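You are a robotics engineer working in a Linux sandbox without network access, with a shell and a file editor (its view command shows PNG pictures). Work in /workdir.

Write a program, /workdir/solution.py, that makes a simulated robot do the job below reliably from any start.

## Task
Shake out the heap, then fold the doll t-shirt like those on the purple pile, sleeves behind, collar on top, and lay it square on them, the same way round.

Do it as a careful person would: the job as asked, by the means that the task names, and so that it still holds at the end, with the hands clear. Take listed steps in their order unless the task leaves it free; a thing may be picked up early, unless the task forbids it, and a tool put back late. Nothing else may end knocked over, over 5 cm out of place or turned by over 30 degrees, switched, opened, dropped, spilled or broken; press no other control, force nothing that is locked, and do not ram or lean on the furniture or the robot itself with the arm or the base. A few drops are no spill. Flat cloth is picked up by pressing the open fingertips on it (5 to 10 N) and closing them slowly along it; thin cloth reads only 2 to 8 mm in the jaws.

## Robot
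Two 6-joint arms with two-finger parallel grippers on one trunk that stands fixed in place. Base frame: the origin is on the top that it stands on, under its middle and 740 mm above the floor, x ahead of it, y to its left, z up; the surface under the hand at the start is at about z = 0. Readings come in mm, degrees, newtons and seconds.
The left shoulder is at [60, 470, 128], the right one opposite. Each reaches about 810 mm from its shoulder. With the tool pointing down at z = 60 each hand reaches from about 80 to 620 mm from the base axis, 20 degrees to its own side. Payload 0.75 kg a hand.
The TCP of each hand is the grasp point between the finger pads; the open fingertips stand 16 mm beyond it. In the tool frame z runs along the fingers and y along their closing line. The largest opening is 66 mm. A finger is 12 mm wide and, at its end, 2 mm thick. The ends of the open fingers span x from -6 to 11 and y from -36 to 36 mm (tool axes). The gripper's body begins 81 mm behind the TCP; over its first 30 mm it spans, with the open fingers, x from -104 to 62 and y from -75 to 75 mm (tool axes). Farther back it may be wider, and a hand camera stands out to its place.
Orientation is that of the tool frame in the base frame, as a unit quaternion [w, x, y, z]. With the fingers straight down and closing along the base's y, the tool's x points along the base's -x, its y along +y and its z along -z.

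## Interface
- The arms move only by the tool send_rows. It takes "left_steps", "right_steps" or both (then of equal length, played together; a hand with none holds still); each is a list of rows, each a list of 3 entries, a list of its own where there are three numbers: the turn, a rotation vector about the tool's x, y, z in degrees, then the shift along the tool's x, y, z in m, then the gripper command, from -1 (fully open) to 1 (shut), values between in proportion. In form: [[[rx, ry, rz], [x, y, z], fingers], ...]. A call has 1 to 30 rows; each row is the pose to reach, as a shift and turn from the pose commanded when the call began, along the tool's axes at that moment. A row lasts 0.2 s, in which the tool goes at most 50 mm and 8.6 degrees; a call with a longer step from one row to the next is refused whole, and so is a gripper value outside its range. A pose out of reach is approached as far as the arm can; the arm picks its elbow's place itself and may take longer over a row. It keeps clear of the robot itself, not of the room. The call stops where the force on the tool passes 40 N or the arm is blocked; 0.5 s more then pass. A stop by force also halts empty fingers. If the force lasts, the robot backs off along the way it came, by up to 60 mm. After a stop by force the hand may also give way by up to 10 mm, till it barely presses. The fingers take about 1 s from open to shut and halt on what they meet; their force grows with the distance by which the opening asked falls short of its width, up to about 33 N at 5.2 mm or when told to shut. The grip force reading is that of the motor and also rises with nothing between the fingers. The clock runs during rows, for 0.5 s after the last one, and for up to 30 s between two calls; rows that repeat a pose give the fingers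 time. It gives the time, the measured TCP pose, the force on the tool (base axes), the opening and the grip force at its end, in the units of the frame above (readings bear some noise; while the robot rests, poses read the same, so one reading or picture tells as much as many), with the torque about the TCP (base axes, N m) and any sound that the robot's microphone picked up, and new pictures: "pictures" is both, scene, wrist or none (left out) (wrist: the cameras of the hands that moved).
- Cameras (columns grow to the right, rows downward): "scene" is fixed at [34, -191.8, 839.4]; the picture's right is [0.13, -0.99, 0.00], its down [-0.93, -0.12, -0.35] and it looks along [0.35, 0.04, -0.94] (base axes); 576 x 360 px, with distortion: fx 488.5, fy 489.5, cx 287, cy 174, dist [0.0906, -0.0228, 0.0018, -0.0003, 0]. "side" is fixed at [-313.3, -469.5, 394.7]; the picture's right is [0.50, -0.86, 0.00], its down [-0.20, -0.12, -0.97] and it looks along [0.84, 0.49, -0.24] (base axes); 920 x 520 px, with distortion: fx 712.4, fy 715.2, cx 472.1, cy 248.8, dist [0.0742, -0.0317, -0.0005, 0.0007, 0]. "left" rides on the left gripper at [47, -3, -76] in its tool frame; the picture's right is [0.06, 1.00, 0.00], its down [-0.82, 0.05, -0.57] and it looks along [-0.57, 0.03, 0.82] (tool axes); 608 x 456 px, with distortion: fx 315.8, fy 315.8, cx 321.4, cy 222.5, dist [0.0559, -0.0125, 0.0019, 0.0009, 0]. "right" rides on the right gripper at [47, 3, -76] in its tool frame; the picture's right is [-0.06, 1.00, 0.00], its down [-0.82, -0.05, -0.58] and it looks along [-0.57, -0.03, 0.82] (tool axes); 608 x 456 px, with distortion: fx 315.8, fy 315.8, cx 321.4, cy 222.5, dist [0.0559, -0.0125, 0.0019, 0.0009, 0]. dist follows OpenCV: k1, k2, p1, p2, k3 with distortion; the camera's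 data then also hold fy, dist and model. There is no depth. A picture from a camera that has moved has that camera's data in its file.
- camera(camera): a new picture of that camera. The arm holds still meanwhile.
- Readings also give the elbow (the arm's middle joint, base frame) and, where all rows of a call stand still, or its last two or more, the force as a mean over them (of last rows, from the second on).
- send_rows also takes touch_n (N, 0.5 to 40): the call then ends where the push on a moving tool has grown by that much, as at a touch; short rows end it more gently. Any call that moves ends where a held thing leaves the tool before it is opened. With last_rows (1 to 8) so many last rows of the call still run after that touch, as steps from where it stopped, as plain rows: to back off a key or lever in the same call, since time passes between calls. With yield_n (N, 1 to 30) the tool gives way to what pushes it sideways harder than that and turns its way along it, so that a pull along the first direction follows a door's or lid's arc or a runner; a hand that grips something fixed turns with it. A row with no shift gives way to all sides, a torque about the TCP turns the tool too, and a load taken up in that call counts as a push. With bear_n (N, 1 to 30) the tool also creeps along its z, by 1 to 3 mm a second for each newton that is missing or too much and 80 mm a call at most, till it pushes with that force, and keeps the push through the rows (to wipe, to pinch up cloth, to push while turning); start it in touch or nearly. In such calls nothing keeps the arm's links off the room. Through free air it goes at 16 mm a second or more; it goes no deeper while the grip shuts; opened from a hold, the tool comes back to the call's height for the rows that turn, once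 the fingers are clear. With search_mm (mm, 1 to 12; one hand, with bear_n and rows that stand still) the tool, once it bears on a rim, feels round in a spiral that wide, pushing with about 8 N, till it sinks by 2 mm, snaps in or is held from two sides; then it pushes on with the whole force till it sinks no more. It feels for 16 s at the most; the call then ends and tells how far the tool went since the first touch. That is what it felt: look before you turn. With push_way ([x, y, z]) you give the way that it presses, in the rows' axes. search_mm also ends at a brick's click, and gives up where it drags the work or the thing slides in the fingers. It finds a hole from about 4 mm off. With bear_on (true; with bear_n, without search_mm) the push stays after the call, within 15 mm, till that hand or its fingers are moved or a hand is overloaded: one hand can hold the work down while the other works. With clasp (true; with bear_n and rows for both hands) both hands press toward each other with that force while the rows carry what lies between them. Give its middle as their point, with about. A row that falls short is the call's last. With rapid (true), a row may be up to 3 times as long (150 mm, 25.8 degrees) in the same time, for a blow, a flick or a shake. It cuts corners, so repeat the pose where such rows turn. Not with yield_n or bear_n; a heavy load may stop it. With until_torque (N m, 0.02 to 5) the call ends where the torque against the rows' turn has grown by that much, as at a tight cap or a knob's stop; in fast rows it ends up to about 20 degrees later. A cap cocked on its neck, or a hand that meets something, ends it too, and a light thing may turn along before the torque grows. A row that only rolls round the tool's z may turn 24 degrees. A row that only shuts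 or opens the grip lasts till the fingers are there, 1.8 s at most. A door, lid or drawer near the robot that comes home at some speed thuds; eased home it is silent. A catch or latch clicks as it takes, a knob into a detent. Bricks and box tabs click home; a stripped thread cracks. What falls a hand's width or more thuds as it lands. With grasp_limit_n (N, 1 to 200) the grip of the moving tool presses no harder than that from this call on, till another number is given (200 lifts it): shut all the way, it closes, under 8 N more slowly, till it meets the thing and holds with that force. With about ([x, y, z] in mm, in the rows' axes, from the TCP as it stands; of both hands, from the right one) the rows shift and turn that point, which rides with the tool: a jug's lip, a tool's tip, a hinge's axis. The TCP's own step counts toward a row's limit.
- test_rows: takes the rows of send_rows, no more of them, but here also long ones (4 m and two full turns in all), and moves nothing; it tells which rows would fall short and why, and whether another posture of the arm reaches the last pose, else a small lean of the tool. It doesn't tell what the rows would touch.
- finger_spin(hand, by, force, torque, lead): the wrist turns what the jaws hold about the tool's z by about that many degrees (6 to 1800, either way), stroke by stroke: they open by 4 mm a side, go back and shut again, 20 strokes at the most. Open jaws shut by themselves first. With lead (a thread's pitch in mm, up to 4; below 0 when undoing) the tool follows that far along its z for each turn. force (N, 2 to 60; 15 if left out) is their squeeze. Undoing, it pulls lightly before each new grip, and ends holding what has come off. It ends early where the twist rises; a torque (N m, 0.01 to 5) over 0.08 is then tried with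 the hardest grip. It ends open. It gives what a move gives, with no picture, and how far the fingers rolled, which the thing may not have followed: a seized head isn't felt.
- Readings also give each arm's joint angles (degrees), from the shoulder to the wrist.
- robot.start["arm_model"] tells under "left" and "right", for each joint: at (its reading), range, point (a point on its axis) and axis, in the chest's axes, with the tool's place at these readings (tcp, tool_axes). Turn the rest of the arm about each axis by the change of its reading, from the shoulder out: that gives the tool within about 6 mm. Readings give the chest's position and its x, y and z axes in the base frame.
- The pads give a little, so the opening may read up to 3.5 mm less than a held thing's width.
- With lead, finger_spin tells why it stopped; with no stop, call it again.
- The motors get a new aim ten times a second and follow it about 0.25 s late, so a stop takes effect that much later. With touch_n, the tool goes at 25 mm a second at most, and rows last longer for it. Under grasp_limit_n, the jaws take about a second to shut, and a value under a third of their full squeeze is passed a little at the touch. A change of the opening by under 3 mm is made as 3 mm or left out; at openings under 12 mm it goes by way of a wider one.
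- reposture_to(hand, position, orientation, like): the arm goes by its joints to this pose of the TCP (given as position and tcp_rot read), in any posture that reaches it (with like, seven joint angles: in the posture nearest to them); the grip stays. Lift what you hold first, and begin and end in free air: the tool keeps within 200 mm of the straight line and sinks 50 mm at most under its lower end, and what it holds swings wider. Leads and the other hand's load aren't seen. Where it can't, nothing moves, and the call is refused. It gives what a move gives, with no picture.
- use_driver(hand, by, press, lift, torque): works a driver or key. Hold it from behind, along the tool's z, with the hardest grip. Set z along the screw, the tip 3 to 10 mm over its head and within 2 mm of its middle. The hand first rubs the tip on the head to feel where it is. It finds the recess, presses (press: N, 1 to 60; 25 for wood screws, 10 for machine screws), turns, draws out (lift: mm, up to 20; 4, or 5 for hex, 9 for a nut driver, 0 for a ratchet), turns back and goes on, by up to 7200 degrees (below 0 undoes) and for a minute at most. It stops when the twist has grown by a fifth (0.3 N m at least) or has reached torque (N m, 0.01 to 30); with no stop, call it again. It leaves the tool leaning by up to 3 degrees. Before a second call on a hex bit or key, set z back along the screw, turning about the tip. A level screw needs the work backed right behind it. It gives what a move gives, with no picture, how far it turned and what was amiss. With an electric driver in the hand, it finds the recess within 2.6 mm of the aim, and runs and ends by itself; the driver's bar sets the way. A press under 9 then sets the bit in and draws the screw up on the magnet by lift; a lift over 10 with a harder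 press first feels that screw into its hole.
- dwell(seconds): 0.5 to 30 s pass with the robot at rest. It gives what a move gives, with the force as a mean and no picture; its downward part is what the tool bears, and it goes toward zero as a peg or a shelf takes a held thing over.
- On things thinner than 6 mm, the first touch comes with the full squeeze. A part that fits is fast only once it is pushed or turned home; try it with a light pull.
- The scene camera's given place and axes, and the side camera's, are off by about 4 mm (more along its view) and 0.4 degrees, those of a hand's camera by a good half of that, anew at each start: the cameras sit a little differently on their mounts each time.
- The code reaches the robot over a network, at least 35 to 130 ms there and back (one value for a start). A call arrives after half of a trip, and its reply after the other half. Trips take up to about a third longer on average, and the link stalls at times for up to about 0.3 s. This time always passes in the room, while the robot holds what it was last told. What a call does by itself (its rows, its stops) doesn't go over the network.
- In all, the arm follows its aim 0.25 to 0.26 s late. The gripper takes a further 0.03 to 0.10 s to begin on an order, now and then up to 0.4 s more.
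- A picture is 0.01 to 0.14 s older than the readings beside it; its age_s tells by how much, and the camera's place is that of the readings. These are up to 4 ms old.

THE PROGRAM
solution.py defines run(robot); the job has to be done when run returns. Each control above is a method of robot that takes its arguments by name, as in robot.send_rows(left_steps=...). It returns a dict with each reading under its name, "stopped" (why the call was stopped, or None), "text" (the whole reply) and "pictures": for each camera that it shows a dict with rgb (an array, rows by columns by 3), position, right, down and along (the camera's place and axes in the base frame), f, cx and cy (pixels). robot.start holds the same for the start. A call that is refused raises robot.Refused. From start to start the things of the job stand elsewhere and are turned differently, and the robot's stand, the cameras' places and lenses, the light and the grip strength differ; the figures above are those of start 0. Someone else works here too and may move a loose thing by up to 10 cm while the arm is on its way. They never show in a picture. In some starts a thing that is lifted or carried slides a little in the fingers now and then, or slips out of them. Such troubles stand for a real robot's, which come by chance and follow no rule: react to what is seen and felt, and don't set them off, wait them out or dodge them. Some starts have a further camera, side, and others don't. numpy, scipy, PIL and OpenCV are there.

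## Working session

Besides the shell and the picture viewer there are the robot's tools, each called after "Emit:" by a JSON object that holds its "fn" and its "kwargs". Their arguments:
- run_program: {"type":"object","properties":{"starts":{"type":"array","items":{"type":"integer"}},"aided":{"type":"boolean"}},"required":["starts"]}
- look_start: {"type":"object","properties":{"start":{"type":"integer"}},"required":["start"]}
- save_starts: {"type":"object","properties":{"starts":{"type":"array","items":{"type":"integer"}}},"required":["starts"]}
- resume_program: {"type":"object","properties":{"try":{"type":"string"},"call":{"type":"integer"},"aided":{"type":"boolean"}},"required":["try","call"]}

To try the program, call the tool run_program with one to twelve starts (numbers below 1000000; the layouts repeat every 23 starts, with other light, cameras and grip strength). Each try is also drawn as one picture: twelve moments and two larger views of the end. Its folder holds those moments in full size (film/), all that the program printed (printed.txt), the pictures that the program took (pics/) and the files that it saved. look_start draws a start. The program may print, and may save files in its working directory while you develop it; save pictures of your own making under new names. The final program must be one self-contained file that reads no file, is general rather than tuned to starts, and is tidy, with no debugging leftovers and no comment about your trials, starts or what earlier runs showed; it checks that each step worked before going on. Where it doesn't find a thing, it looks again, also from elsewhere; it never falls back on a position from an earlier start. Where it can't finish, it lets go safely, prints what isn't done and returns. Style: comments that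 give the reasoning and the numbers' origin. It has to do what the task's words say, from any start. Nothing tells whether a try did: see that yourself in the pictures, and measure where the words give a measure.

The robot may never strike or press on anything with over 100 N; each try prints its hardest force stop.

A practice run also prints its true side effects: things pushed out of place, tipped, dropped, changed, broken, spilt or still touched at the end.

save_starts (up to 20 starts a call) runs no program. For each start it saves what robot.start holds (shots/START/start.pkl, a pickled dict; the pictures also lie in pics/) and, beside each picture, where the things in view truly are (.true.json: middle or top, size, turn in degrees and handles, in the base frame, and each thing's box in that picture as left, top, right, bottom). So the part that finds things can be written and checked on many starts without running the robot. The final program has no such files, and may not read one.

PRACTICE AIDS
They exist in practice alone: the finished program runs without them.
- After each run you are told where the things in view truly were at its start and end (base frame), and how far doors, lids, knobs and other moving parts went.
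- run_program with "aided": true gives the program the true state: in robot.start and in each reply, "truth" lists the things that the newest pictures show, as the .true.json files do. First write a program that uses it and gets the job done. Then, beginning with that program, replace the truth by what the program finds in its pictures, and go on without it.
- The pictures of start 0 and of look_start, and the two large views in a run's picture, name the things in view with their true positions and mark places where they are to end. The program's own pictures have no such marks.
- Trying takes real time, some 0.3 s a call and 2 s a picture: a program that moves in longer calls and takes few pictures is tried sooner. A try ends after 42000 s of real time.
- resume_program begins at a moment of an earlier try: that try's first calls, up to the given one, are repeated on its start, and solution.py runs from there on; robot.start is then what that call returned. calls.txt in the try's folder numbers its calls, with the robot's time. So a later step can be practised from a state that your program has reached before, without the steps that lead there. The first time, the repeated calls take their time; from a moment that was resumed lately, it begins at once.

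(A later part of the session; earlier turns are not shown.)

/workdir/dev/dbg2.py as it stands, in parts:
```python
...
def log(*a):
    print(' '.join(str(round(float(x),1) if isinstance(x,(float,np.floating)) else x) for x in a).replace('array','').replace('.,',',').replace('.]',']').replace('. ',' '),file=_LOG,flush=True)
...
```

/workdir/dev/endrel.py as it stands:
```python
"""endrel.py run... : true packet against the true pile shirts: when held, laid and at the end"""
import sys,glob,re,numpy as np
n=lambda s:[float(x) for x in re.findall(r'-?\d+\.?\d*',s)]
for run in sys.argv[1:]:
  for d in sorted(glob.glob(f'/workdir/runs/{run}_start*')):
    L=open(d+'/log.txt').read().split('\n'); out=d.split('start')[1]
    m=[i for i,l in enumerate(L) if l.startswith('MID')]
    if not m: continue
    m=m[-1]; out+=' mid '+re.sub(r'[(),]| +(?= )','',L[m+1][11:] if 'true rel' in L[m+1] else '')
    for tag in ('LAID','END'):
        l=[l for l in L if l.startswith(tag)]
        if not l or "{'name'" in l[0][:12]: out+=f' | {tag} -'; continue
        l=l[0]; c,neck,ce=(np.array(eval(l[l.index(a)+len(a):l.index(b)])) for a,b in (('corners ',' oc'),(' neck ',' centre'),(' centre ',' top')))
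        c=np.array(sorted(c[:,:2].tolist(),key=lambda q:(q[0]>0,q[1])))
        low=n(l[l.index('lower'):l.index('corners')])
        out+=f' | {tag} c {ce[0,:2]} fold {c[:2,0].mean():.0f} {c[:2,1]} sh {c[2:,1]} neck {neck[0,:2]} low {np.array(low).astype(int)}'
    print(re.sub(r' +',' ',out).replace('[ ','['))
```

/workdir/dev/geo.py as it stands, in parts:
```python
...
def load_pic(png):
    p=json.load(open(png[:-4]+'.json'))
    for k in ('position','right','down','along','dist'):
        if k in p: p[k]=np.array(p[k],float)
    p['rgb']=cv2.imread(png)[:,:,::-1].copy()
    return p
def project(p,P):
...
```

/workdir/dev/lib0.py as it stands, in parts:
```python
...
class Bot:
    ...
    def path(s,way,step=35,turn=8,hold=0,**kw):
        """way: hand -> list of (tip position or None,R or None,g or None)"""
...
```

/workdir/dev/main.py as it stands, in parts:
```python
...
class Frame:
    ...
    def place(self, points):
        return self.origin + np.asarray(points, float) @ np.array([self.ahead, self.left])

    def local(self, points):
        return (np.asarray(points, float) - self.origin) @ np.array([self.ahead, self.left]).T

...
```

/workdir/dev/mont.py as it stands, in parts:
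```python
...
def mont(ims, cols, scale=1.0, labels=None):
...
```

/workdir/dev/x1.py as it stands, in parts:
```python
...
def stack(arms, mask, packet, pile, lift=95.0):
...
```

```bash
cd /workdir && for s in $(seq 200 211); do echo -n "$s $(ls runs/040_start$s/pics | grep -c side.png) "; grep -E "^ band" runs/040_start$s/log.txt | sed -E 's/.* z (.*) closed.*/z \1/' | tr '\n' ' '; grep -E "^(HELD|LAID)" runs/040_start$s/log.txt | cut -c1-60 | tr '\n' ' '; grep -E "^BROUGHT" runs/040_start$s/log.txt | head -1; done; cat dev/sides.py dev/mid.py
```

```text
200 9 z 9.4 8.5 HELD pile [ 230 -216] 23.0 lower [([30, -1,  0])] corners [[ LAID {'name': 'purple doll t-shirt', 'centre': [245.0, -222. LAID {'name': 'purple doll t-shirt', 'centre': [244.0, -219. LAID {'name': 'purple doll t-shirt', 'centre': [243.0, -217. BROUGHT 1.0 [ 4 -9 -4] 154.6
201 8 z 10.9 3.3 HELD pile [ 232 -189] 20.0 lower [([ 6, -0,  0])] corners [[ LAID {'name': 'purple doll t-shirt', 'centre': [220.0, -204. LAID {'name': 'purple doll t-shirt', 'centre': [220.0, -202. BROUGHT 1.0 [10 -0 -6] 171.0
202 7 z 3.7 7.7 HELD pile [ 247 -194] 20.0 lower [([ 3, -0,  1])] corners [[ LAID {'name': 'purple doll t-shirt', 'centre': [227.0, -203. BROUGHT 1.0 [ 8 -4 -6] 162.3
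203 8 z 11.7 7.4 HELD pile [ 229 -206] 25.0 lower [([13, -2,  1])] corners [[ LAID {'name': 'purple doll t-shirt', 'centre': [227.0, -218. LAID {'name': 'purple doll t-shirt', 'centre': [226.0, -217. BROUGHT 1.0 [ 2 -4  1] 162.8
204 7 z 6.4 2.5 HELD pile [ 229 -205] 20.0 lower [([13, -0,  2])] corners [[ LAID {'name': 'purple doll t-shirt', 'centre': [226.0, -216. BROUGHT 1.0 [-9  2 -4] 173.7
205 7 z 16.0 8.2 HELD pile [ 210 -210] 10.0 lower [([39,  1, 12])] corners [[ LAID {'name': 'purple doll t-shirt', 'centre': [232.0, -223. BROUGHT 1.0 [ -0 -10  -5] 174.3
206 7 z 5.0 4.4 HELD pile [ 240 -209] 23.0 lower [([20,  0,  2])] corners [[ LAID {'name': 'purple doll t-shirt', 'centre': [234.0, -213. BROUGHT 1.0 [ 2 -4 -3] 196.2
207 7 z 4.3 6.8 HELD pile [ 232 -195] 24.0 lower [([13, -3,  4])] corners [[ LAID {'name': 'purple doll t-shirt', 'centre': [222.0, -203. BROUGHT 1.0 [-3 -2  1] 178.1
208 7 z 7.6 -0.1 HELD pile [ 240 -184] 20.0 lower [([16, -0,  1])] corners [[ LAID {'name': 'purple doll t-shirt', 'centre': [232.0, -196. BROUGHT 1.0 [11 -4 -1] 164.7
209 8 z 9.9 3.7 HELD pile [ 208 -210] 20.0 lower [([21, -0,  2])] corners [[ LAID {'name': 'purple doll t-shirt', 'centre': [207.0, -215. LAID {'name': 'purple doll t-shirt', 'centre': [207.0, -213. BROUGHT 1.0 [-15  -1  -4] 153.1
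210 7 z 3.5 -1.4 HELD pile [ 246 -190] 24.0 lower [([ 7,  0, -1])] corners [[ LAID {'name': 'purple doll t-shirt', 'centre': [218.0, -199. BROUGHT 1.0 [ 1 -6 -5] 162.6
211 7 z 7.4 7.1 HELD pile [ 243 -187] 18.0 lower [([10, -0,  3])] corners [[ LAID {'name': 'purple doll t-shirt', 'centre': [229.0, -198. BROUGHT 1.0 [12 -1 -6] 172.6
"""sides.py run starts idx-list centre radius cols px : crops of side pictures round a point"""
import sys,glob
sys.path.insert(0,'/workdir/dev')
from geo import *; from mont import mont
run=sys.argv[1]; idx=[int(k) for k in sys.argv[3].split(',')]; c=np.array(eval(sys.argv[4]),float); R=float(sys.argv[5]); cols=int(sys.argv[6]); W=int(sys.argv[7])
ims=[];lab=[]
for s in sys.argv[2].split(','):
    fs=sorted(glob.glob(f'/workdir/runs/{run}_start{s}/pics/*_side.png'))
    for k in idx:
        if not -len(fs)<=k<len(fs): ims.append(np.zeros((4,4,3),np.uint8)); lab.append(''); continue
        p=load_pic(fs[k]); u,w=project(p,c); r=R*p['f']/np.linalg.norm(p['position']-c)
        M=np.array([[2*r/W,0,u-r],[0,2*r/W,w-.72*r]])
        im=cv2.warpAffine(p['rgb'],M,(W,int(W*.72)),flags=cv2.INTER_CUBIC|cv2.WARP_INVERSE_MAP)[:,:,::-1]
        ims.append((255*(im/255.)**.7).astype(np.uint8)); lab.append(s+':'+fs[k].split('/')[-1][:3])
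cv2.imwrite('/workdir/view/a.png',mont(ims,cols,1,lab))
"""mid.py run... : collar in the mid-drag scene picture against the laid one"""
import sys,glob,re
sys.path.insert(0,'/workdir/dev')
from geo import *; from mont import mont
from fake import S
F=S['Frame']; n=lambda s:[float(x) for x in re.findall(r'-?\d+\.?\d*',s)]; ims=[];lab=[]
for run in sys.argv[1:]:
  for d in sorted(glob.glob(f'/workdir/runs/{run}_start*')):
    L=open(d+'/log.txt').read().split('\n'); sc=sorted(glob.glob(d+'/pics/*_scene.png'))
    m=[j for j,x in enumerate(L) if x.startswith('MID')][-1]; p=n(L[max(j for j in range(m) if L[j].startswith('PILE'))]); P=F(p[:2],p[2])
    pic=load_pic(sc[1+sum(1 for l in L[:m] if l.startswith(('LOOK','PILE')))])
    v=S['View'](pic,15.); c,mis=S['fit_near']([(v.cloth,v.known,S['COLLAR'])],F(P.place([150,0]),P.angle),42.,18.)
    t=[l for l in L if l.startswith('TOP')]
    print(d.split('start')[1],P.miss(c).round(),round(mis,1),n(t[0])[:4] if t else '')
    a,b=np.meshgrid(np.arange(200,-118,-1.3),np.arange(150,-150,-1.3),indexing='ij')
    uv=project(pic,np.dstack([P.place(np.stack([a,b],-1)),np.full(a.shape,30.)])).astype(np.float32)
    im=cv2.remap(pic['rgb'],uv[...,0],uv[...,1],cv2.INTER_CUBIC)[:,:,::-1]; im=(255*(im/255.)**.7).astype(np.uint8).copy()
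    for y in (-81,81): im[::5,int((150-y)/1.3)]=(0,255,0)
    ims.append(im); lab.append(d.split('start')[1])
cv2.imwrite('/workdir/view/a.png',mont(ims[-12:],6,1,lab[-12:]))
```

```bash
cd /workdir && python3 dev/sides.py 040 200,205,204,210 2,3,4 "(270,-200,50)" 190 3 440; for s in $(seq 200 211); do grep -E "^HELD" runs/040_start$s/log.txt | sed -E 's/ +/ /g; s/HELD pile //; s/corners.* oc/oc/; s/ centre.*//; s/, /,/g' | cut -c1-170; done
```

```text
[ 230 -216] 23.0 lower [([30,-1,0])] oc [[97,29,50],[88,-29,50],[73,29,56],[53,-46,55]] neck [[113,-21,32]]
[ 232 -189] 20.0 lower [([ 6,-0,0])] oc [[70,17,50],[51,-48,49],[46,25,56],[30,-51,56]] neck [[92,-19,39]]
[ 247 -194] 20.0 lower [([ 3,-0,1])] oc [[71,48,50],[64,-36,50],[39,14,45],[25,-29,52]] neck [[84,0,44]]
[ 229 -206] 25.0 lower [([13,-2,1])] oc [[94,31,44],[72,-32,51],[61,-7,46],[35,-45,56]] neck [[102,-19,39]]
[ 229 -205] 20.0 lower [([13,-0,2])] oc [[71,33,50],[73,-54,45],[58,21,48],[39,-40,54]] neck [[97,-13,34]]
[ 210 -210] 10.0 lower [([39,1,12])] oc [[99,41,41],[90,-31,46],[93,-42,47],[84,-24,54]] neck [[118,-5,29]]
[ 240 -209] 23.0 lower [([20,0,2])] oc [[73,81,45],[73,-23,49],[52,10,45],[38,-27,56]] neck [[101,-5,34]]
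[ 232 -195] 24.0 lower [([13,-3,4])] oc [[73,31,51],[65,-42,49],[55,7,45],[52,-26,55]] neck [[94,9,33]]
[ 240 -184] 20.0 lower [([16,-0,1])] oc [[62,56,46],[65,-41,49],[58,9,47],[43,-40,56]] neck [[96,-13,36]]
[ 208 -210] 20.0 lower [([21,-0,2])] oc [[81,50,47],[81,-29,48],[58,-16,48],[44,-40,58]] neck [[101,-9,34]]
[ 246 -190] 24.0 lower [([ 7,0,-1])] oc [[56,56,48],[55,-31,50],[31,15,45],[10,-38,53]] neck [[83,1,42]]
[ 243 -187] 18.0 lower [([10,-0,3])] oc [[71,16,48],[52,-53,50],[49,-14,46],[36,-42,51]] neck [[96,-3,34]]
```

View /workdir/view/a.png

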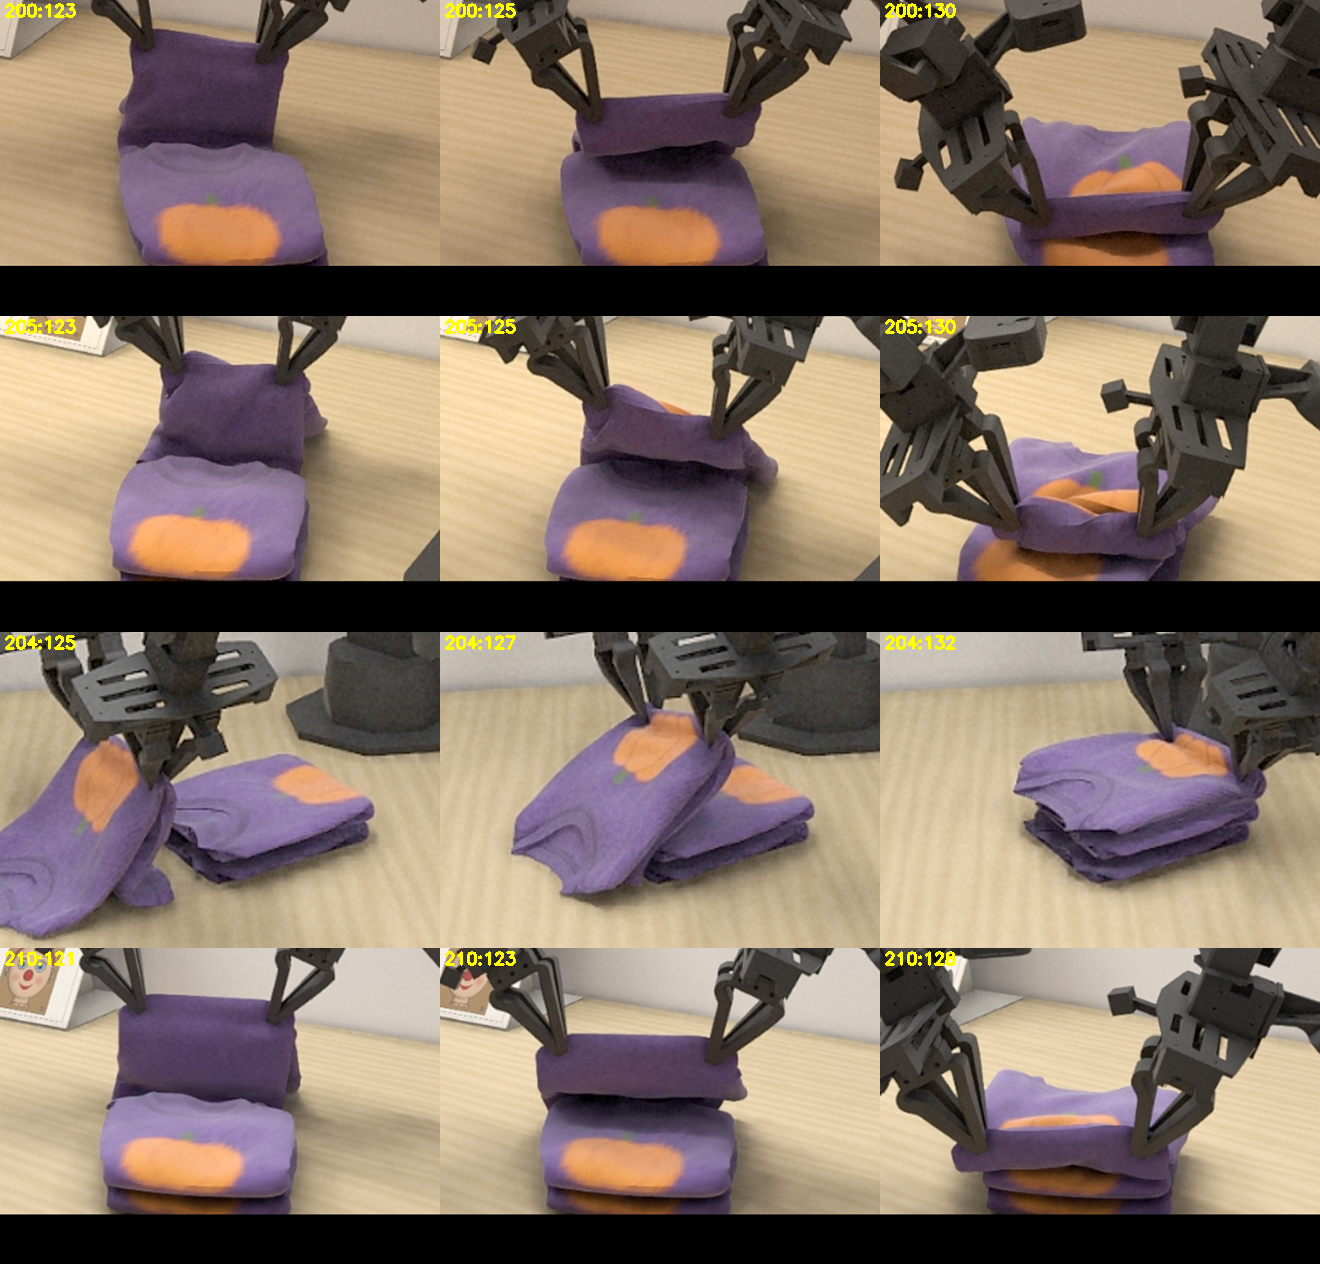

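```bash
cd /workdir && python3 dev/endrel.py 036 037 038 039 | sed -E 's/ \| LAID -//; s/ sh \[[^]]*\]//g; s/LAID c [^|]*low/Llow/; s/(fold -?[0-9]+) \[[^]]*\]/\1/' | cut -c1-150
```

```text
106 mid [[0 -1 0] [6 -3 1]] | END c [6 -15] fold -72 neck [94 -36] low [-2 -3 1]
111 mid [[-6 -2 1] [1 -4 -1]] | END c [-4 -10] fold -84 neck [83 -24] low [9 5 -1]
117 mid [[0 -2 1] [7 -4 1]] | END c [-17 -6] fold -87 neck [78 6] low [9 4 0]
120 mid [[-3 -3 0] [5 -8 0]] | END c [-6 1] fold -83 neck [83 1] low [6 -2 1]
123 mid [[7 -5 1] [11 -6 2]] | END c [-3 -14] fold -78 neck [89 -34] low [5 -8 1]
124 mid [[-10 -3 0] [-5 -2 0]] | END c [-1 -2] fold -78 neck [92 -1] low [5 4 0]
131 mid [[-8 -8 2] [-5 -10 2]] | END c [5 -6] fold -70 neck [91 -7] low [-2 -8 -1]
132 mid [[-1 -6 0] [4 -8 1]] | END c [-3 -8] fold -82 neck [93 -30] low [7 -8 2]
136 mid [[-5 -3 1] [-0 -6 1]] | END c [-3 -5] fold -80 neck [92 -19] low [0 -9 2]
137 mid [[-3 -1 0] [6 -1 1]] | END c [-5 -3] fold -82 neck [91 2] low [12 6 -3]
138 mid [[7 -0 0] [19 -3 0]] | END c [-12 -11] fold -94 neck [81 -8] low [14 6 -4]
139 mid [[1 -3 0] [5 -3 -1]] | END c [-4 -7] fold -82 neck [89 -12] low [-2 -8 3]
105 mid [[6 -1 0] [10 -4 0]] | END c [-8 4] fold -88 neck [90 -10] low [7 7 0]
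128 mid [[-5 -7 1] [3 -8 1]] | END c [-9 -4] fold -84 neck [85 -9] low [9 5 3]
129 mid [[-10 5 2] [-7 2 2]] | END c [-2 -11] fold -76 neck [84 -15] low [-1 -6 1]
130 mid [[-1 4 2] [4 -1 2]] | END c [-10 -3] fold -86 neck [88 -2] low [9 4 0]
140 mid [[-0 -9 0] [7 -8 0]] | END c [-21 6] fold -97 neck [83 1] low [5 2 -3]
141 mid [[-1 2 -1] [5 2 -2]] | END c [-9 -6] fold -86 neck [75 -4] low [6 7 0]
143 mid [[1 -1 2] [9 -7 1]] | END c [15 -9] fold -68 neck [97 -25] low [22 2 0]
144 mid [[-2 -6 1] [3 -6 2]] | END c [-9 2] fold -84 neck [83 6] low [-1 -4 3]
146 mid [[-2 -6 0] [4 -8 0]] | END c [-5 -5] fold -76 neck [93 -9] low [6 -10 1]
147 mid [[-12 -4 1] [-7 -4 2]] | END c [-9 -6] fold -88 neck [77 1] low [6 4 0]
148 mid [[-2 4 1] [12 -1 2]] | END c [4 -16] fold -66 neck [93 -14] low [17 -6 0]
157 mid [[-2 7 1] [6 4 -1]] | END c [-8 -5] fold -88 neck [86 -13] low [6 1 0]
102 mid [[-4 -4 1] [9 -8 0]] | END c [-4 -10] fold -80 neck [87 -32] low [2 -7 -3]
104 mid [[2 -3 -1] [8 -6 -1]] | END c [-14 2] fold -90 neck [80 4] low [8 13 2]
107 mid [[-6 7 2] [3 5 0]] | END c [-2 -9] fold -79 neck [94 -15] low [11 3 -2]
126 mid [[2 1 1] [9 -3 0]] | END c [-9 -4] fold -87 neck [89 -14] low [0 -9 0]
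127 mid [[-5 -4 1] [3 -3 1]] | END c [-6 -7] fold -87 neck [86 6] low [16 5 0]
133 mid [[5 -2 1] [10 -3 2]] | END c [-17 -2] fold -96 neck [80 1] low [5 10 3]
135 mid [[-5 4 1] [4 1 2]] | END c [-13 -4] fold -88 neck [79 0] low [-3 -5 0]
142 mid [[2 3 1] [10 3 1]] | END c [-10 -2] fold -90 neck [82 6] low [7 -4 1]
145 mid [[-11 -4 4] [1 -4 2]] | END c [-19 3] fold -100 neck [78 2] low [12 6 1]
149 mid [[-6 2 1] [1 -4 0]] | END c [-7 -4] fold -82 neck [83 -4] low [1 -7 0]
150 mid [[1 -9 4] [11 -12 1]] | END c [-13 4] fold -90 neck [80 -5] low [13 14 1]
151 mid [[-6 -1 0] [4 -4 0]] | END c [7 -4] fold -72 neck [99 -10] low [28 6 0]
13 mid [[-3 -7 1] [4 -8 1]] | END c [-7 -2] fold -78 neck [88 -15] low [-1 2 2]
14 mid [[-14 0 -1] [-5 -4 1]] | END c [3 -9] fold -74 neck [94 -1] low [-2 -7 3]
154 mid [[-9 1 -1] [0 -2 0]] | END c [25 -11] fold -54 neck [110 -23] low [0 -5 3]
155 mid [[-7 0 0] [-3 -3 1]] | END c [9 -4] fold -66 neck [101 4] low [27 -5 2]
158 mid [[1 -4 1] [9 -4 1]] | END c [-1 0] fold -81 neck [90 1] low [-1 -2 1]
16 mid [[-4 -8 -1] [1 -9 -1]] | END c [15 -8] fold -64 neck [107 -4] low [0 -7 1]
17 mid [[2 1 2] [5 -0 2]] | END c [-2 -6] fold -76 neck [88 -1] low [14 -6 4]
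21 mid [[-5 5 0] [1 3 2]] | END c [11 -7] fold -69 neck [99 2] low [2 -10 2]
22 mid [[-4 12 1] [-0 9 1]] | END c [-18 -6] fold -94 neck [75 -1] low [5 6 -3]
23 mid [[-2 -1 1] [9 -1 2]] | END c [-22 -5] fold -100 neck [71 -19] low [12 9 -3]
24 mid [[-3 -0 1] [1 -0 0]] | END c [5 -5] fold -70 neck [95 -16] low [-3 -6 5]
```

```bash
cd /workdir && cat > dev/rear.py <<'E'
"""rear.py run... : the pile's rear end as seen in the MID and STEER pictures, against the truth"""
import sys,glob,re
sys.path.insert(0,'/workdir/dev')
from geo import *; from mont import mont
from fake import S
F=S['Frame']; n=lambda s:[float(x) for x in re.findall(r'-?\d+\.?\d*',s)]; ims=[];lab=[];E=[]
for run in sys.argv[1:]:
  for d in sorted(glob.glob(f'/workdir/runs/{run}_start*')):
    L=open(d+'/log.txt').read().split('\n'); sc=sorted(glob.glob(d+'/pics/*_scene.png'))
    m=[j for j,x in enumerate(L) if x.startswith('MID')]
    if not m: continue
    m=m[-1]; p=n(L[max(j for j in range(m) if L[j].startswith('PILE'))]); P=F(p[:2],p[2]); k=1+sum(1 for l in L[:m] if l.startswith(('LOOK','PILE')))
    h=[l for l in L if l.startswith('HELD')][0]; t=[n(L[m+1])[0] if 'true rel' in L[m+1] else np.nan, P.local(n(h)[:2])[0] if h.startswith('HELD pile') else np.nan]
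    out=[]
    for q in (0,1):
        pic=load_pic(sc[k+q]); v=S['View'](pic,33.,hidden=~S['footprint'](P,60.))
        loc=P.local(S['GRID'][S['top_face'](v,np.any(S['blobs'](v.cloth,300.),axis=0))]); b=loc[np.abs(loc[:,1])<35,0]
        out.append(np.sort(b)[8]+86); E.append((q,out[-1]-t[q]))
    print(d.split('start')[1],'fit',n(L[m])[0],'seen',np.round(out),'true',np.round(t))
    a,b=np.meshgrid(np.arange(140,-140,-1.3),np.arange(130,-130,-1.3),indexing='ij')
    uv=project(pic,np.dstack([P.place(np.stack([a,b],-1)),np.full(a.shape,33.)])).astype(np.float32)
    im=cv2.remap(pic['rgb'],uv[...,0],uv[...,1],cv2.INTER_CUBIC)[:,:,::-1]; im=(255*(im/255.)**.7).astype(np.uint8).copy()
    im[int((140+86-out[1])/1.3),::4]=(0,255,0); ims.append(im); lab.append(d.split('start')[1])
E=np.array(E)
for q in (0,1): e=E[E[:,0]==q,1]; print(q,np.nanmean(e).round(1),np.nanstd(e).round(1))
cv2.imwrite('/workdir/view/a.png',mont(ims[-12:],6,1,lab[-12:]))
E
python3 dev/rear.py 039 040
```

```text
13 fit -1.0 seen [-1.  4.] true [-3. -3.]
14 fit -6.0 seen [ -7. -21.] true [-14. -27.]
154 fit -6.0 seen [ -6. -46.] true [ -9. -48.]
155 fit 1.0 seen [ -2. -22.] true [ -7. -30.]
158 fit -5.0 seen [ -5. -15.] true [ 1. -9.]
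16 fit -1.0 seen [ -1. -29.] true [ -4. -30.]
17 fit 0.0 seen [-1. -5.] true [ 2. -9.]
21 fit -4.0 seen [ -3. -16.] true [ -5. -17.]
22 fit -1.0 seen [-1. -3.] true [-4. -4.]
23 fit -3.0 seen [-2. -4.] true [-2. -1.]
24 fit -1.0 seen [ -1. -21.] true [ -3. -24.]
200 fit -3.0 seen [ -3. -24.] true [  2. -20.]
201 fit -1.0 seen [-0. -2.] true [-11. -11.]
202 fit -2.0 seen [-3. 26.] true [-3. -3.]
203 fit -1.0 seen [-1. 32.] true [-3. -7.]
204 fit -1.0 seen [-0. -6.] true [ 3. -2.]
205 fit -7.0 seen [ -7. -40.] true [ -8. -37.]
206 fit -9.0 seen [-11. -18.] true [ -8. -14.]
207 fit -3.0 seen [-3. 32.] true [-2. -8.]
208 fit -13.0 seen [ -5. -22.] true [-8. -8.]
209 fit -0.0 seen [-2. -9.] true [ -4. -19.]
210 fit -0.0 seen [-1. -3.] true [-6. -5.]
211 fit -3.0 seen [-2. -8.] true [ -9. -13.]
0 1.6 4.0
1 5.8 13.1
```

View /workdir/view/a.png

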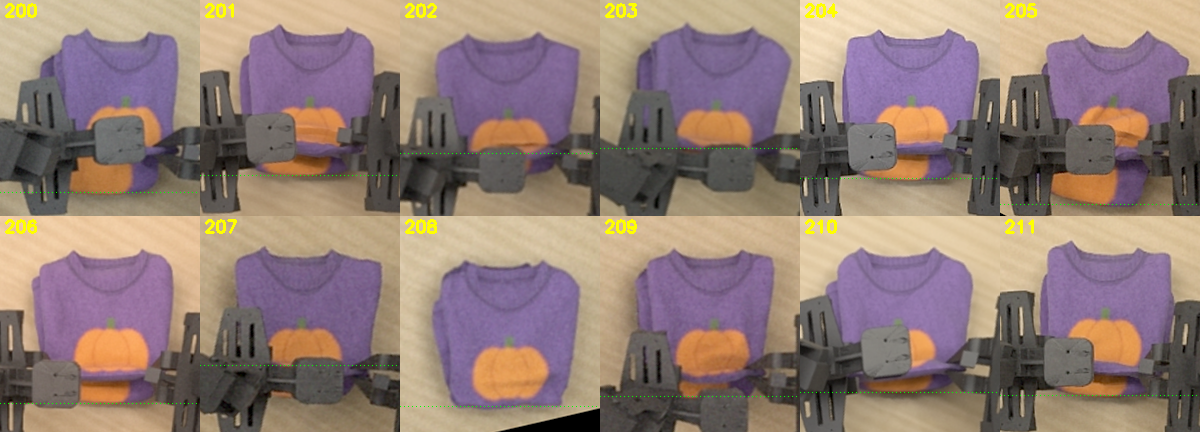

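```bash
cd /workdir && awk '/^BROUGHT/{f=1} f' runs/040_start205/log.txt | head -24 | sed -E 's/[(),]//g; s/ +/ /g' | cut -c1-150; grep -E "^(pinch|tucked|lying| from)" runs/040_start205/log.txt | head -14 | sed -E 's/[(),]//g; s/ +/ /g' | cut -c1-130; python3 dev/widths.py 040 | cut -c1-150; python3 - <<'E'
import cv2
a=cv2.imread('/workdir/view/a.png'); print(a.shape)
E
```

```text
BROUGHT 1.0 [ -0 -10 -5] 174.3
 grasp ['left' [471 -36] -64 [ 13 -27] 'right' [ 506 -121] -64 [-9 18]]
 offset right [-6 -0] 98.7
 gauge left at [-2 39] offset [-1 5] was [-4 -0] 16.1
 gauge right at [ -3 -51] offset [-4 3] was [-5 3] 8.3
 gauge left at [ 1 46] offset [1 0] was [-1 5] 15.6
pinch t=195.5 | l [469 -39 14] e=[-7 -6 7] w=4.2 | r [ 503 -119 7] e=[2 1 7] w=6.1
pinch t=205.2 | l [469 -43 14] e=[-7 -6 7] w=4.2
pinch t=215.0 | l [471 -47 14] e=[-8 -5 7] w=6.8
 band -71.1 71.1 grips [ 3 37] [ -3 -51] mid -3.2 z 16.0 8.2 closed [[-3 33] [ -0 -48]]
 at [[-3 1 -6] 6.5 [-1 -1 3] 5.3]
 at [[0 1 6] 6.5 [ 3 -0 5] 5.3]
 at [[ 1 -1 15] 6.5 [ 1 -0 2] 5.3]
MID [-7 -2 -3] 2.6
 true rel [[-8 2 0] [2 0 2]]
 at [[ 1 -3 5] 6.5 [1 2 1] 5.3]
STEER [ 95 -18 3] 4.4 4.6
HELD pile [ 210 -210] 10.0 lower [[39 1 12]] corners [[-30 45 84] [-15 -84 74] [120 -97 36] [95 84 43]] oc [[99 41 41] [90 -31 46] [93 -42 47] [84 -24
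 at [[ 1 1 -5] 6.5 [0 1 3] 5.3]
 force [ 0 16 0] [ 88 50 0 47 -23 56 31]
dragged t=225.0 | l [ 159 -191 61] e=[ -4 5 -11] w=6.5 | r [ 189 -282 61] e=[ 2 1 -4] w=5.3
 roll [10 1] ends [[-72 43] [-71 -55]]
TOP [107 -2 3] 3.4 [ -98 -106] [102 84] in [ 218 -214] 21.0
LAID {'name': 'purple doll t-shirt' 'centre': [232.0 -223.0 53.0] 'corners': [[141.0 -177.0 61.0] [179.0 -307.0 56.0] [331.0 -289.0 40.0] [269.0 -113.
pinch t=32.4 | l [ 381 -111 8] e=[ 3 -6 7] w=3.4 | r [ 491 -247 4] e=[4 2 7] w=2.7
lying [384 92] 75.0 1.8 | [ 318 -113] 78.0 2.0 | 72.2 215.6
lying [378 94] 78.2 1.6 | [ 276 -243] 74.2 2.4 | 73.2 352.2
pinch t=84.4 | l [433 24 6] e=[-1 -6 7] w=4.6 | r [ 348 -237 3] e=[4 2 7] w=4.2
 from [-43 -77] [-326 -66]
tucked t=90.6 | l [439 24 18] e=[-3 -5 1] w=4.2 | r [ 351 -246 17] e=[-2 0 0] w=3.8
lying [394 80] 77.2 2.0 | [ 298 -252] 76.2 2.1 | 73.9 346.0
pinch t=114.2 | l [305 56 6] e=[ 1 -6 7] w=3.8 | r [ 236 -221 3] e=[4 1 7] w=4.2
 from [-43 76] [-328 68]
tucked t=120.2 | l [300 61 19] e=[ 1 -4 2] w=3.4 | r [ 229 -227 21] e=[ 2 -2 4] w=3.8
lying [375 74] 78.9 1.7 | [ 281 -254] 73.9 2.1 | 74.0 340.7
lying [649 8] 28.0 2.7 | [ 345 -143] 30.0 1.9 | 26.4 339.4
pinch t=195.5 | l [469 -39 14] e=[-7 -6 7] w=4.2 | r [ 503 -119 7] e=[2 1 7] w=6.1
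pinch t=205.2 | l [469 -43 14] e=[-7 -6 7] w=4.2
200  | [142 136 134 139 140 142] hem [ 24 -27] slv [[-87, 22], [-81, -26]] | [143 134 132 137 140 142] hem [ 26 -20] slv [[-80, 55], [-77, -22]]
201  | [148 142 138 139 138 135] hem [20 -7] slv [[-96, 26], [-91, -33]] | [149 144 138 137 137 136] hem [ 12 -19] slv [[-89, 45], [-93, -41]]
202  | [161 156 151 152 150 147] hem [ 28 -25] slv [[-87, 30], [-91, -39]] | [163 156 150 150 148 148] hem [ 24 -33] slv [[-83, 31], [-90, -40]]
203  | [153 150 147 146 146 144] hem [ 28 -21] slv [[-83, 14], [-89, -27]] | [154 150 146 145 145 143] hem [ 24 -23] slv [[-77, 13], [-85, -28]]
204  | [153 153 146 145 147 142] hem [ 27 -32] slv [[-83, 37], [-81, -41]] | [152 151 144 144 147 145] hem [ 30 -31] slv [[-71, 40], [-73, -39]]
205  | [151 152 143 140 141 138] hem [ 21 -22] slv [[-82, -28], [-80, 0]] | [156 155 145 143 143 137] hem [ 23 -22] slv [[-88, -33], [-85, -6]]
206  | [162 160 153 151 147 144] hem [ 43 -14] slv [[-79, 12], [-78, -22]] | [162 160 153 150 146 149] hem [ 49 -16] slv [[-75, 2], [-76, -34]]
207  | [168 162 153 150 146 140] hem [ 22 -30] slv [[-81, 5], [-79, -38]] | [168 161 151 148 145 141] hem [ 27 -28] slv [[-84, 6], [-80, -37]]
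208  | [157 151 146 142 140 139] hem [ 22 -19] slv [[-65, 34], [-75, -39]] | [157 151 144 141 141 143] hem [ 30 -18] slv [[-64, 43], [-75, -30]]
209  | [151 146 141 142 141 136] hem [ 29 -13] slv [[-92, -14], [-82, -33]] | [155 149 141 141 141 139] hem [ 30 -17] slv [[-89, -18], [-81, -37]]
210  | [161 160 155 151 148 146] hem [ 31 -18] slv [[-84, 11], [-86, -39]] | [161 159 151 147 145 143] hem [ 27 -25] slv [[-92, 5], [-96, -44]]
211  | [152 143 139 140 138 138] hem [ 25 -16] slv [[-88, 0], [-84, -20]] | [151 143 137 139 139 142] hem [ 20 -25] slv [[-92, -1], [-88, -22]]
(951, 1472, 3)
```

View /workdir/view/a.png

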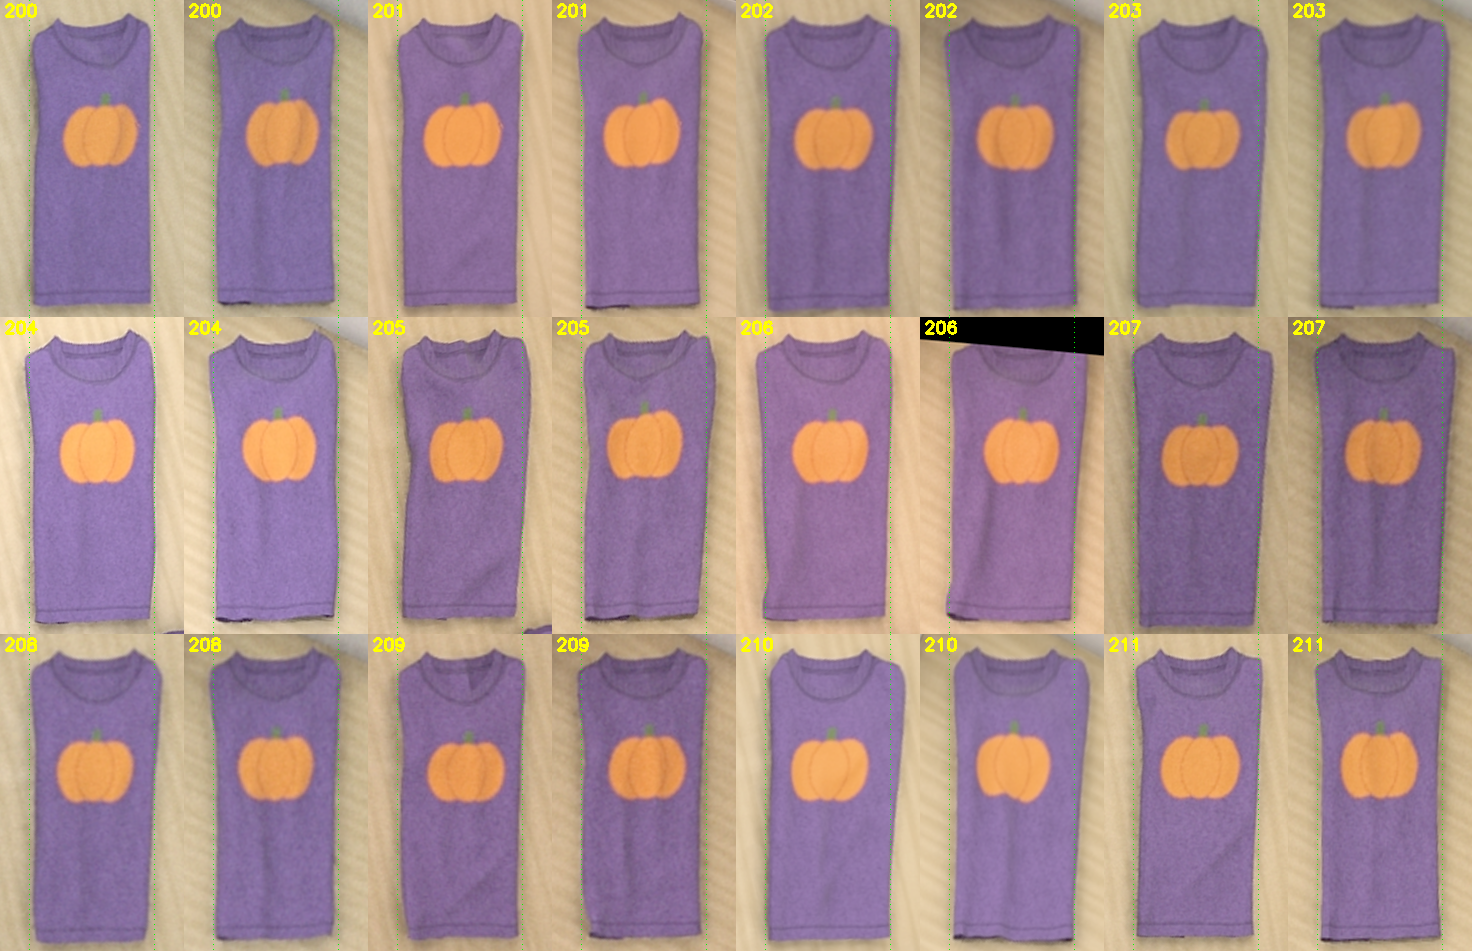

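```bash
cd /workdir && python3 - <<'E'
import glob,re
for d in sorted(glob.glob('runs/03[6-9]_start*')+glob.glob('runs/040_start*')):
    L=open(d+'/log.txt').read().split('\n'); k=[i for i,l in enumerate(L) if l.startswith('BROUGHT')]
    if not k: continue
    p=[re.findall(r'\| (.) \[[^]]*?(-?\d+)\] e=.*?w=([\d.]+)',l) for l in L[k[0]:] if l.startswith('pinch')]
    we=[re.findall(r'w=([\d.]+)',x) for x in L if x.startswith('dragged')]
    e=[l for l in L if l.startswith('END')]
    top=re.findall(r"top (\d+)|'top_z': (\d+)",e[0]) if e else ''
    if len(p)>1 or (we and min(map(float,we[0]))<5.2): print(d[5:],[' '.join(f'{h}{w}@{z}' for h,z,w in q) for q in p],we,''.join(top[0]) if top else '')
E
python3 dev/topv.py 038 102,104,107,126,127,133,135,142,145,149,150,151 1.1 6 first
```

```text
036_start117 ['l3.5@9 r8.0@3', 'l3.5@9', 'l4.2@9'] [['4.2', '7.3']] 75
036_start123 ['l4.4@9 r7.3@4', 'l7.7@9'] [['7.3', '7.0']] 78
036_start131 ['l6.8@8 r8.2@6'] [['3.4', '8.0']] 73
036_start132 ['l6.5@12 r6.5@3'] [['3.8', '6.3']] 70
036_start136 ['l6.3@17 r8.4@6'] [['3.0', '7.9']] 78
037_start128 ['l4.8@14 r7.6@1', 'l3.6@14', 'l4.2@14'] [['4.2', '7.2']] 80
037_start130 ['l6.1@18 r7.2@5'] [['4.6', '6.8']] 72
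037_start140 ['l6.1@10 r6.8@3'] [['4.4', '6.8']] 73
037_start141 ['l7.7@2 r6.3@0'] [['4.2', '5.9']] 78
037_start144 ['l6.5@5 r7.8@5'] [['4.0', '7.6']] 73
037_start146 ['l4.8@10 r5.8@4', 'l2.9@11', 'l7.7@11'] [['7.2', '5.8']] 73
037_start148 ['l5.3@6 r7.8@9'] [['3.4', '7.7']] 82
038_start104 ['l7.0@9 r6.8@-1'] [['6.8', '4.0']] 73
038_start127 ['l4.9@9 r5.8@-2', 'l7.8@9'] [['7.2', '5.5']] 75
038_start133 ['l4.9@3 r5.7@7', 'l6.5@3'] [['6.1', '5.3']] 73
038_start151 ['l6.5@12 r7.3@0'] [['4.4', '6.8']] 73
039_start13 ['l3.8@11 r5.6@0', 'l3.4@11', 'l3.4@11'] [['3.4', '5.5']] 81
039_start14 ['l6.1@9 r6.1@7'] [['4.8', '6.1']] 74
039_start155 ['l7.6@10 r6.5@3'] [['5.0', '6.3']] 70
039_start17 ['l4.1@9 r6.1@3', 'l8.0@9'] [['4.6', '6.0']] 78
039_start24 ['l6.4@7 r7.2@0'] [['4.8', '7.2']] 72
040_start203 ['l6.4@11 r4.8@7', 'r5.4@7'] [['6.1', '5.4']] 72
040_start205 ['l4.2@14 r6.1@7', 'l4.2@14', 'l6.8@14'] [['6.5', '5.3']] 75
040_start209 ['l6.0@9 r7.0@4'] [['4.5', '6.6']] 72
```

View /workdir/view/a.png

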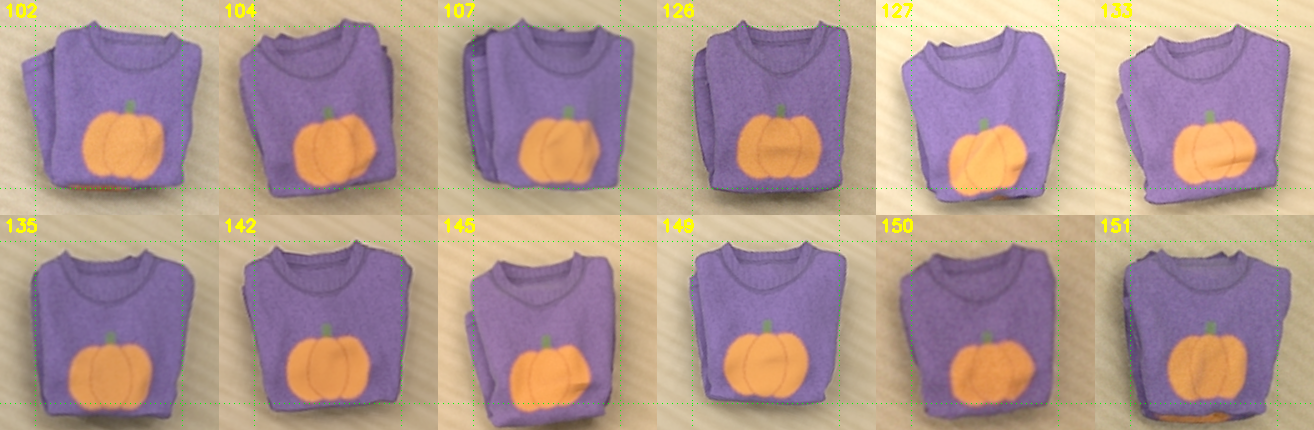

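```bash
cd /workdir && for s in 205 200; do echo == $s; awk '/^BROUGHT/{f=1} f' runs/040_start$s/log.txt | head -11 | grep -E "gauge|pinch|band|grasp" | sed -E 's/[(),]//g; s/ +/ /g' | cut -c1-130; grep -E "^lying" runs/040_start$s/log.txt | tail -1; awk '/^PILE/{p=$0} /^BROUGHT/{print p; exit}' runs/040_start$s/log.txt; t=$(grep -m1 ^BROUGHT runs/040_start$s/log.txt | awk '{print $NF}'); awk -v t=$t '$2>=t-0.2 && $2<t+26' runs/040_start$s/calls.txt | awk '{printf "%s:%s%s ",$1,$2,substr($4,1,1)}'; echo; done; cat dev/e_halve.py | head -30
```

```text
== 205
 grasp ['left' [471 -36] -64 [ 13 -27] 'right' [ 506 -121] -64 [-9 18]]
 gauge left at [-2 39] offset [-1 5] was [-4 -0] 16.1
 gauge right at [ -3 -51] offset [-4 3] was [-5 3] 8.3
 gauge left at [ 1 46] offset [1 0] was [-1 5] 15.6
pinch t=195.5 | l [469 -39 14] e=[-7 -6 7] w=4.2 | r [ 503 -119 7] e=[2 1 7] w=6.1
pinch t=205.2 | l [469 -43 14] e=[-7 -6 7] w=4.2
pinch t=215.0 | l [471 -47 14] e=[-8 -5 7] w=6.8
 band -71.1 71.1 grips [ 3 37] [ -3 -51] mid -3.2 z 16.0 8.2 closed [[-3 33] [ -0 -48]]
lying [649   8] 28.0 2.7 | [ 345 -143] 30.0 1.9 | 26.4 339.4
PILE [ 247 -203] 21.0 2.9 1.0
72:174.3s 73:174.5c 74:178.4s 75:178.6c 76:179.5s 77:180.3s 78:182.8s 79:185.2s 80:185.4c 81:185.6c 82:186.9s 83:187.8s 84:188.6s 85:191.1s 86:191.2c 87:195.5s 88:197.4s 89:198.2s 90:199.1s 
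== 200
 grasp ['left' [469 -32] -63 [ 14 -27] 'right' [ 501 -112] -63 [-11 22]]
 gauge left at [11 44] offset [-3 -4] was [ 4 -2] 8.6
 gauge right at [ -8 -47] offset [ 8 -7] was [ 4 -6] 8.8
 gauge left at [ 3 39] offset [-2 -4] was [-3 -4] 9.2
 gauge right at [ -1 -44] offset [ 6 -9] was [ 8 -7] 8.9
 gauge right at [ -0 -42] offset [ 5 -13] was [ 6 -9] 8.4
 gauge right at [ -5 -45] offset [ 6 -13] was [ 5 -13] 8.5
pinch t=186.7 | l [474 -39 9] e=[3 3 7] w=7.8 | r [ 511 -117 8] e=[1 7 7] w=7.8
lying [647  10] 29.0 2.5 | [ 340 -145] 29.0 1.8 | 26.8 344.4
PILE [ 246 -203] 23.0 2.9 1.0
72:154.6s 73:154.7c 74:158.6s 75:158.6c 76:159.4s 77:160.2s 78:162.6s 79:164.9s 80:165.0c 81:165.1c 82:166.3s 83:167.1s 84:167.9s 85:170.2s 86:172.6s 87:172.7c 88:172.8c 89:174.0s 90:174.8s 91:175.7s 92:178.0s 93:178.1c 94:179.3s 95:180.1s 
def snap(A):
    try: A.picture('side')
    except Exception as e: pass
def run(robot):
    arms=Arms(robot); arms.pose={'left':PARK['left'],'right':eased('right',ALOFT)}
    try:
        pile=Frame(RUNWAY.place([-338-114.,0]),27)
        sight,shirt=see_lying(arms,pile,RUNWAY,8.0,CREASE_HEM,CREASE_HEM)
        shirt=shirt._replace(frame=Frame(shirt.frame.origin,25.5))
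        pile=see_pile(arms,PILE,pile,depth_map(sight.mask)>-12)
        pile=halve_onto(arms,sight,shirt,pile)
        look=learn_look(arms,pile)
        truths(arms,'LAID'); truths(arms,' rel',pile)
        snap(arms)
        bring(arms,pile,look,Frame((398,-457),-22),(16.,16.,8.))
        park(arms,aloft=True); arms.picture('scene'); truths(arms,'END'); snap(arms)
    except Halt as why:
        log('HALT',why); release(arms,60.)
```

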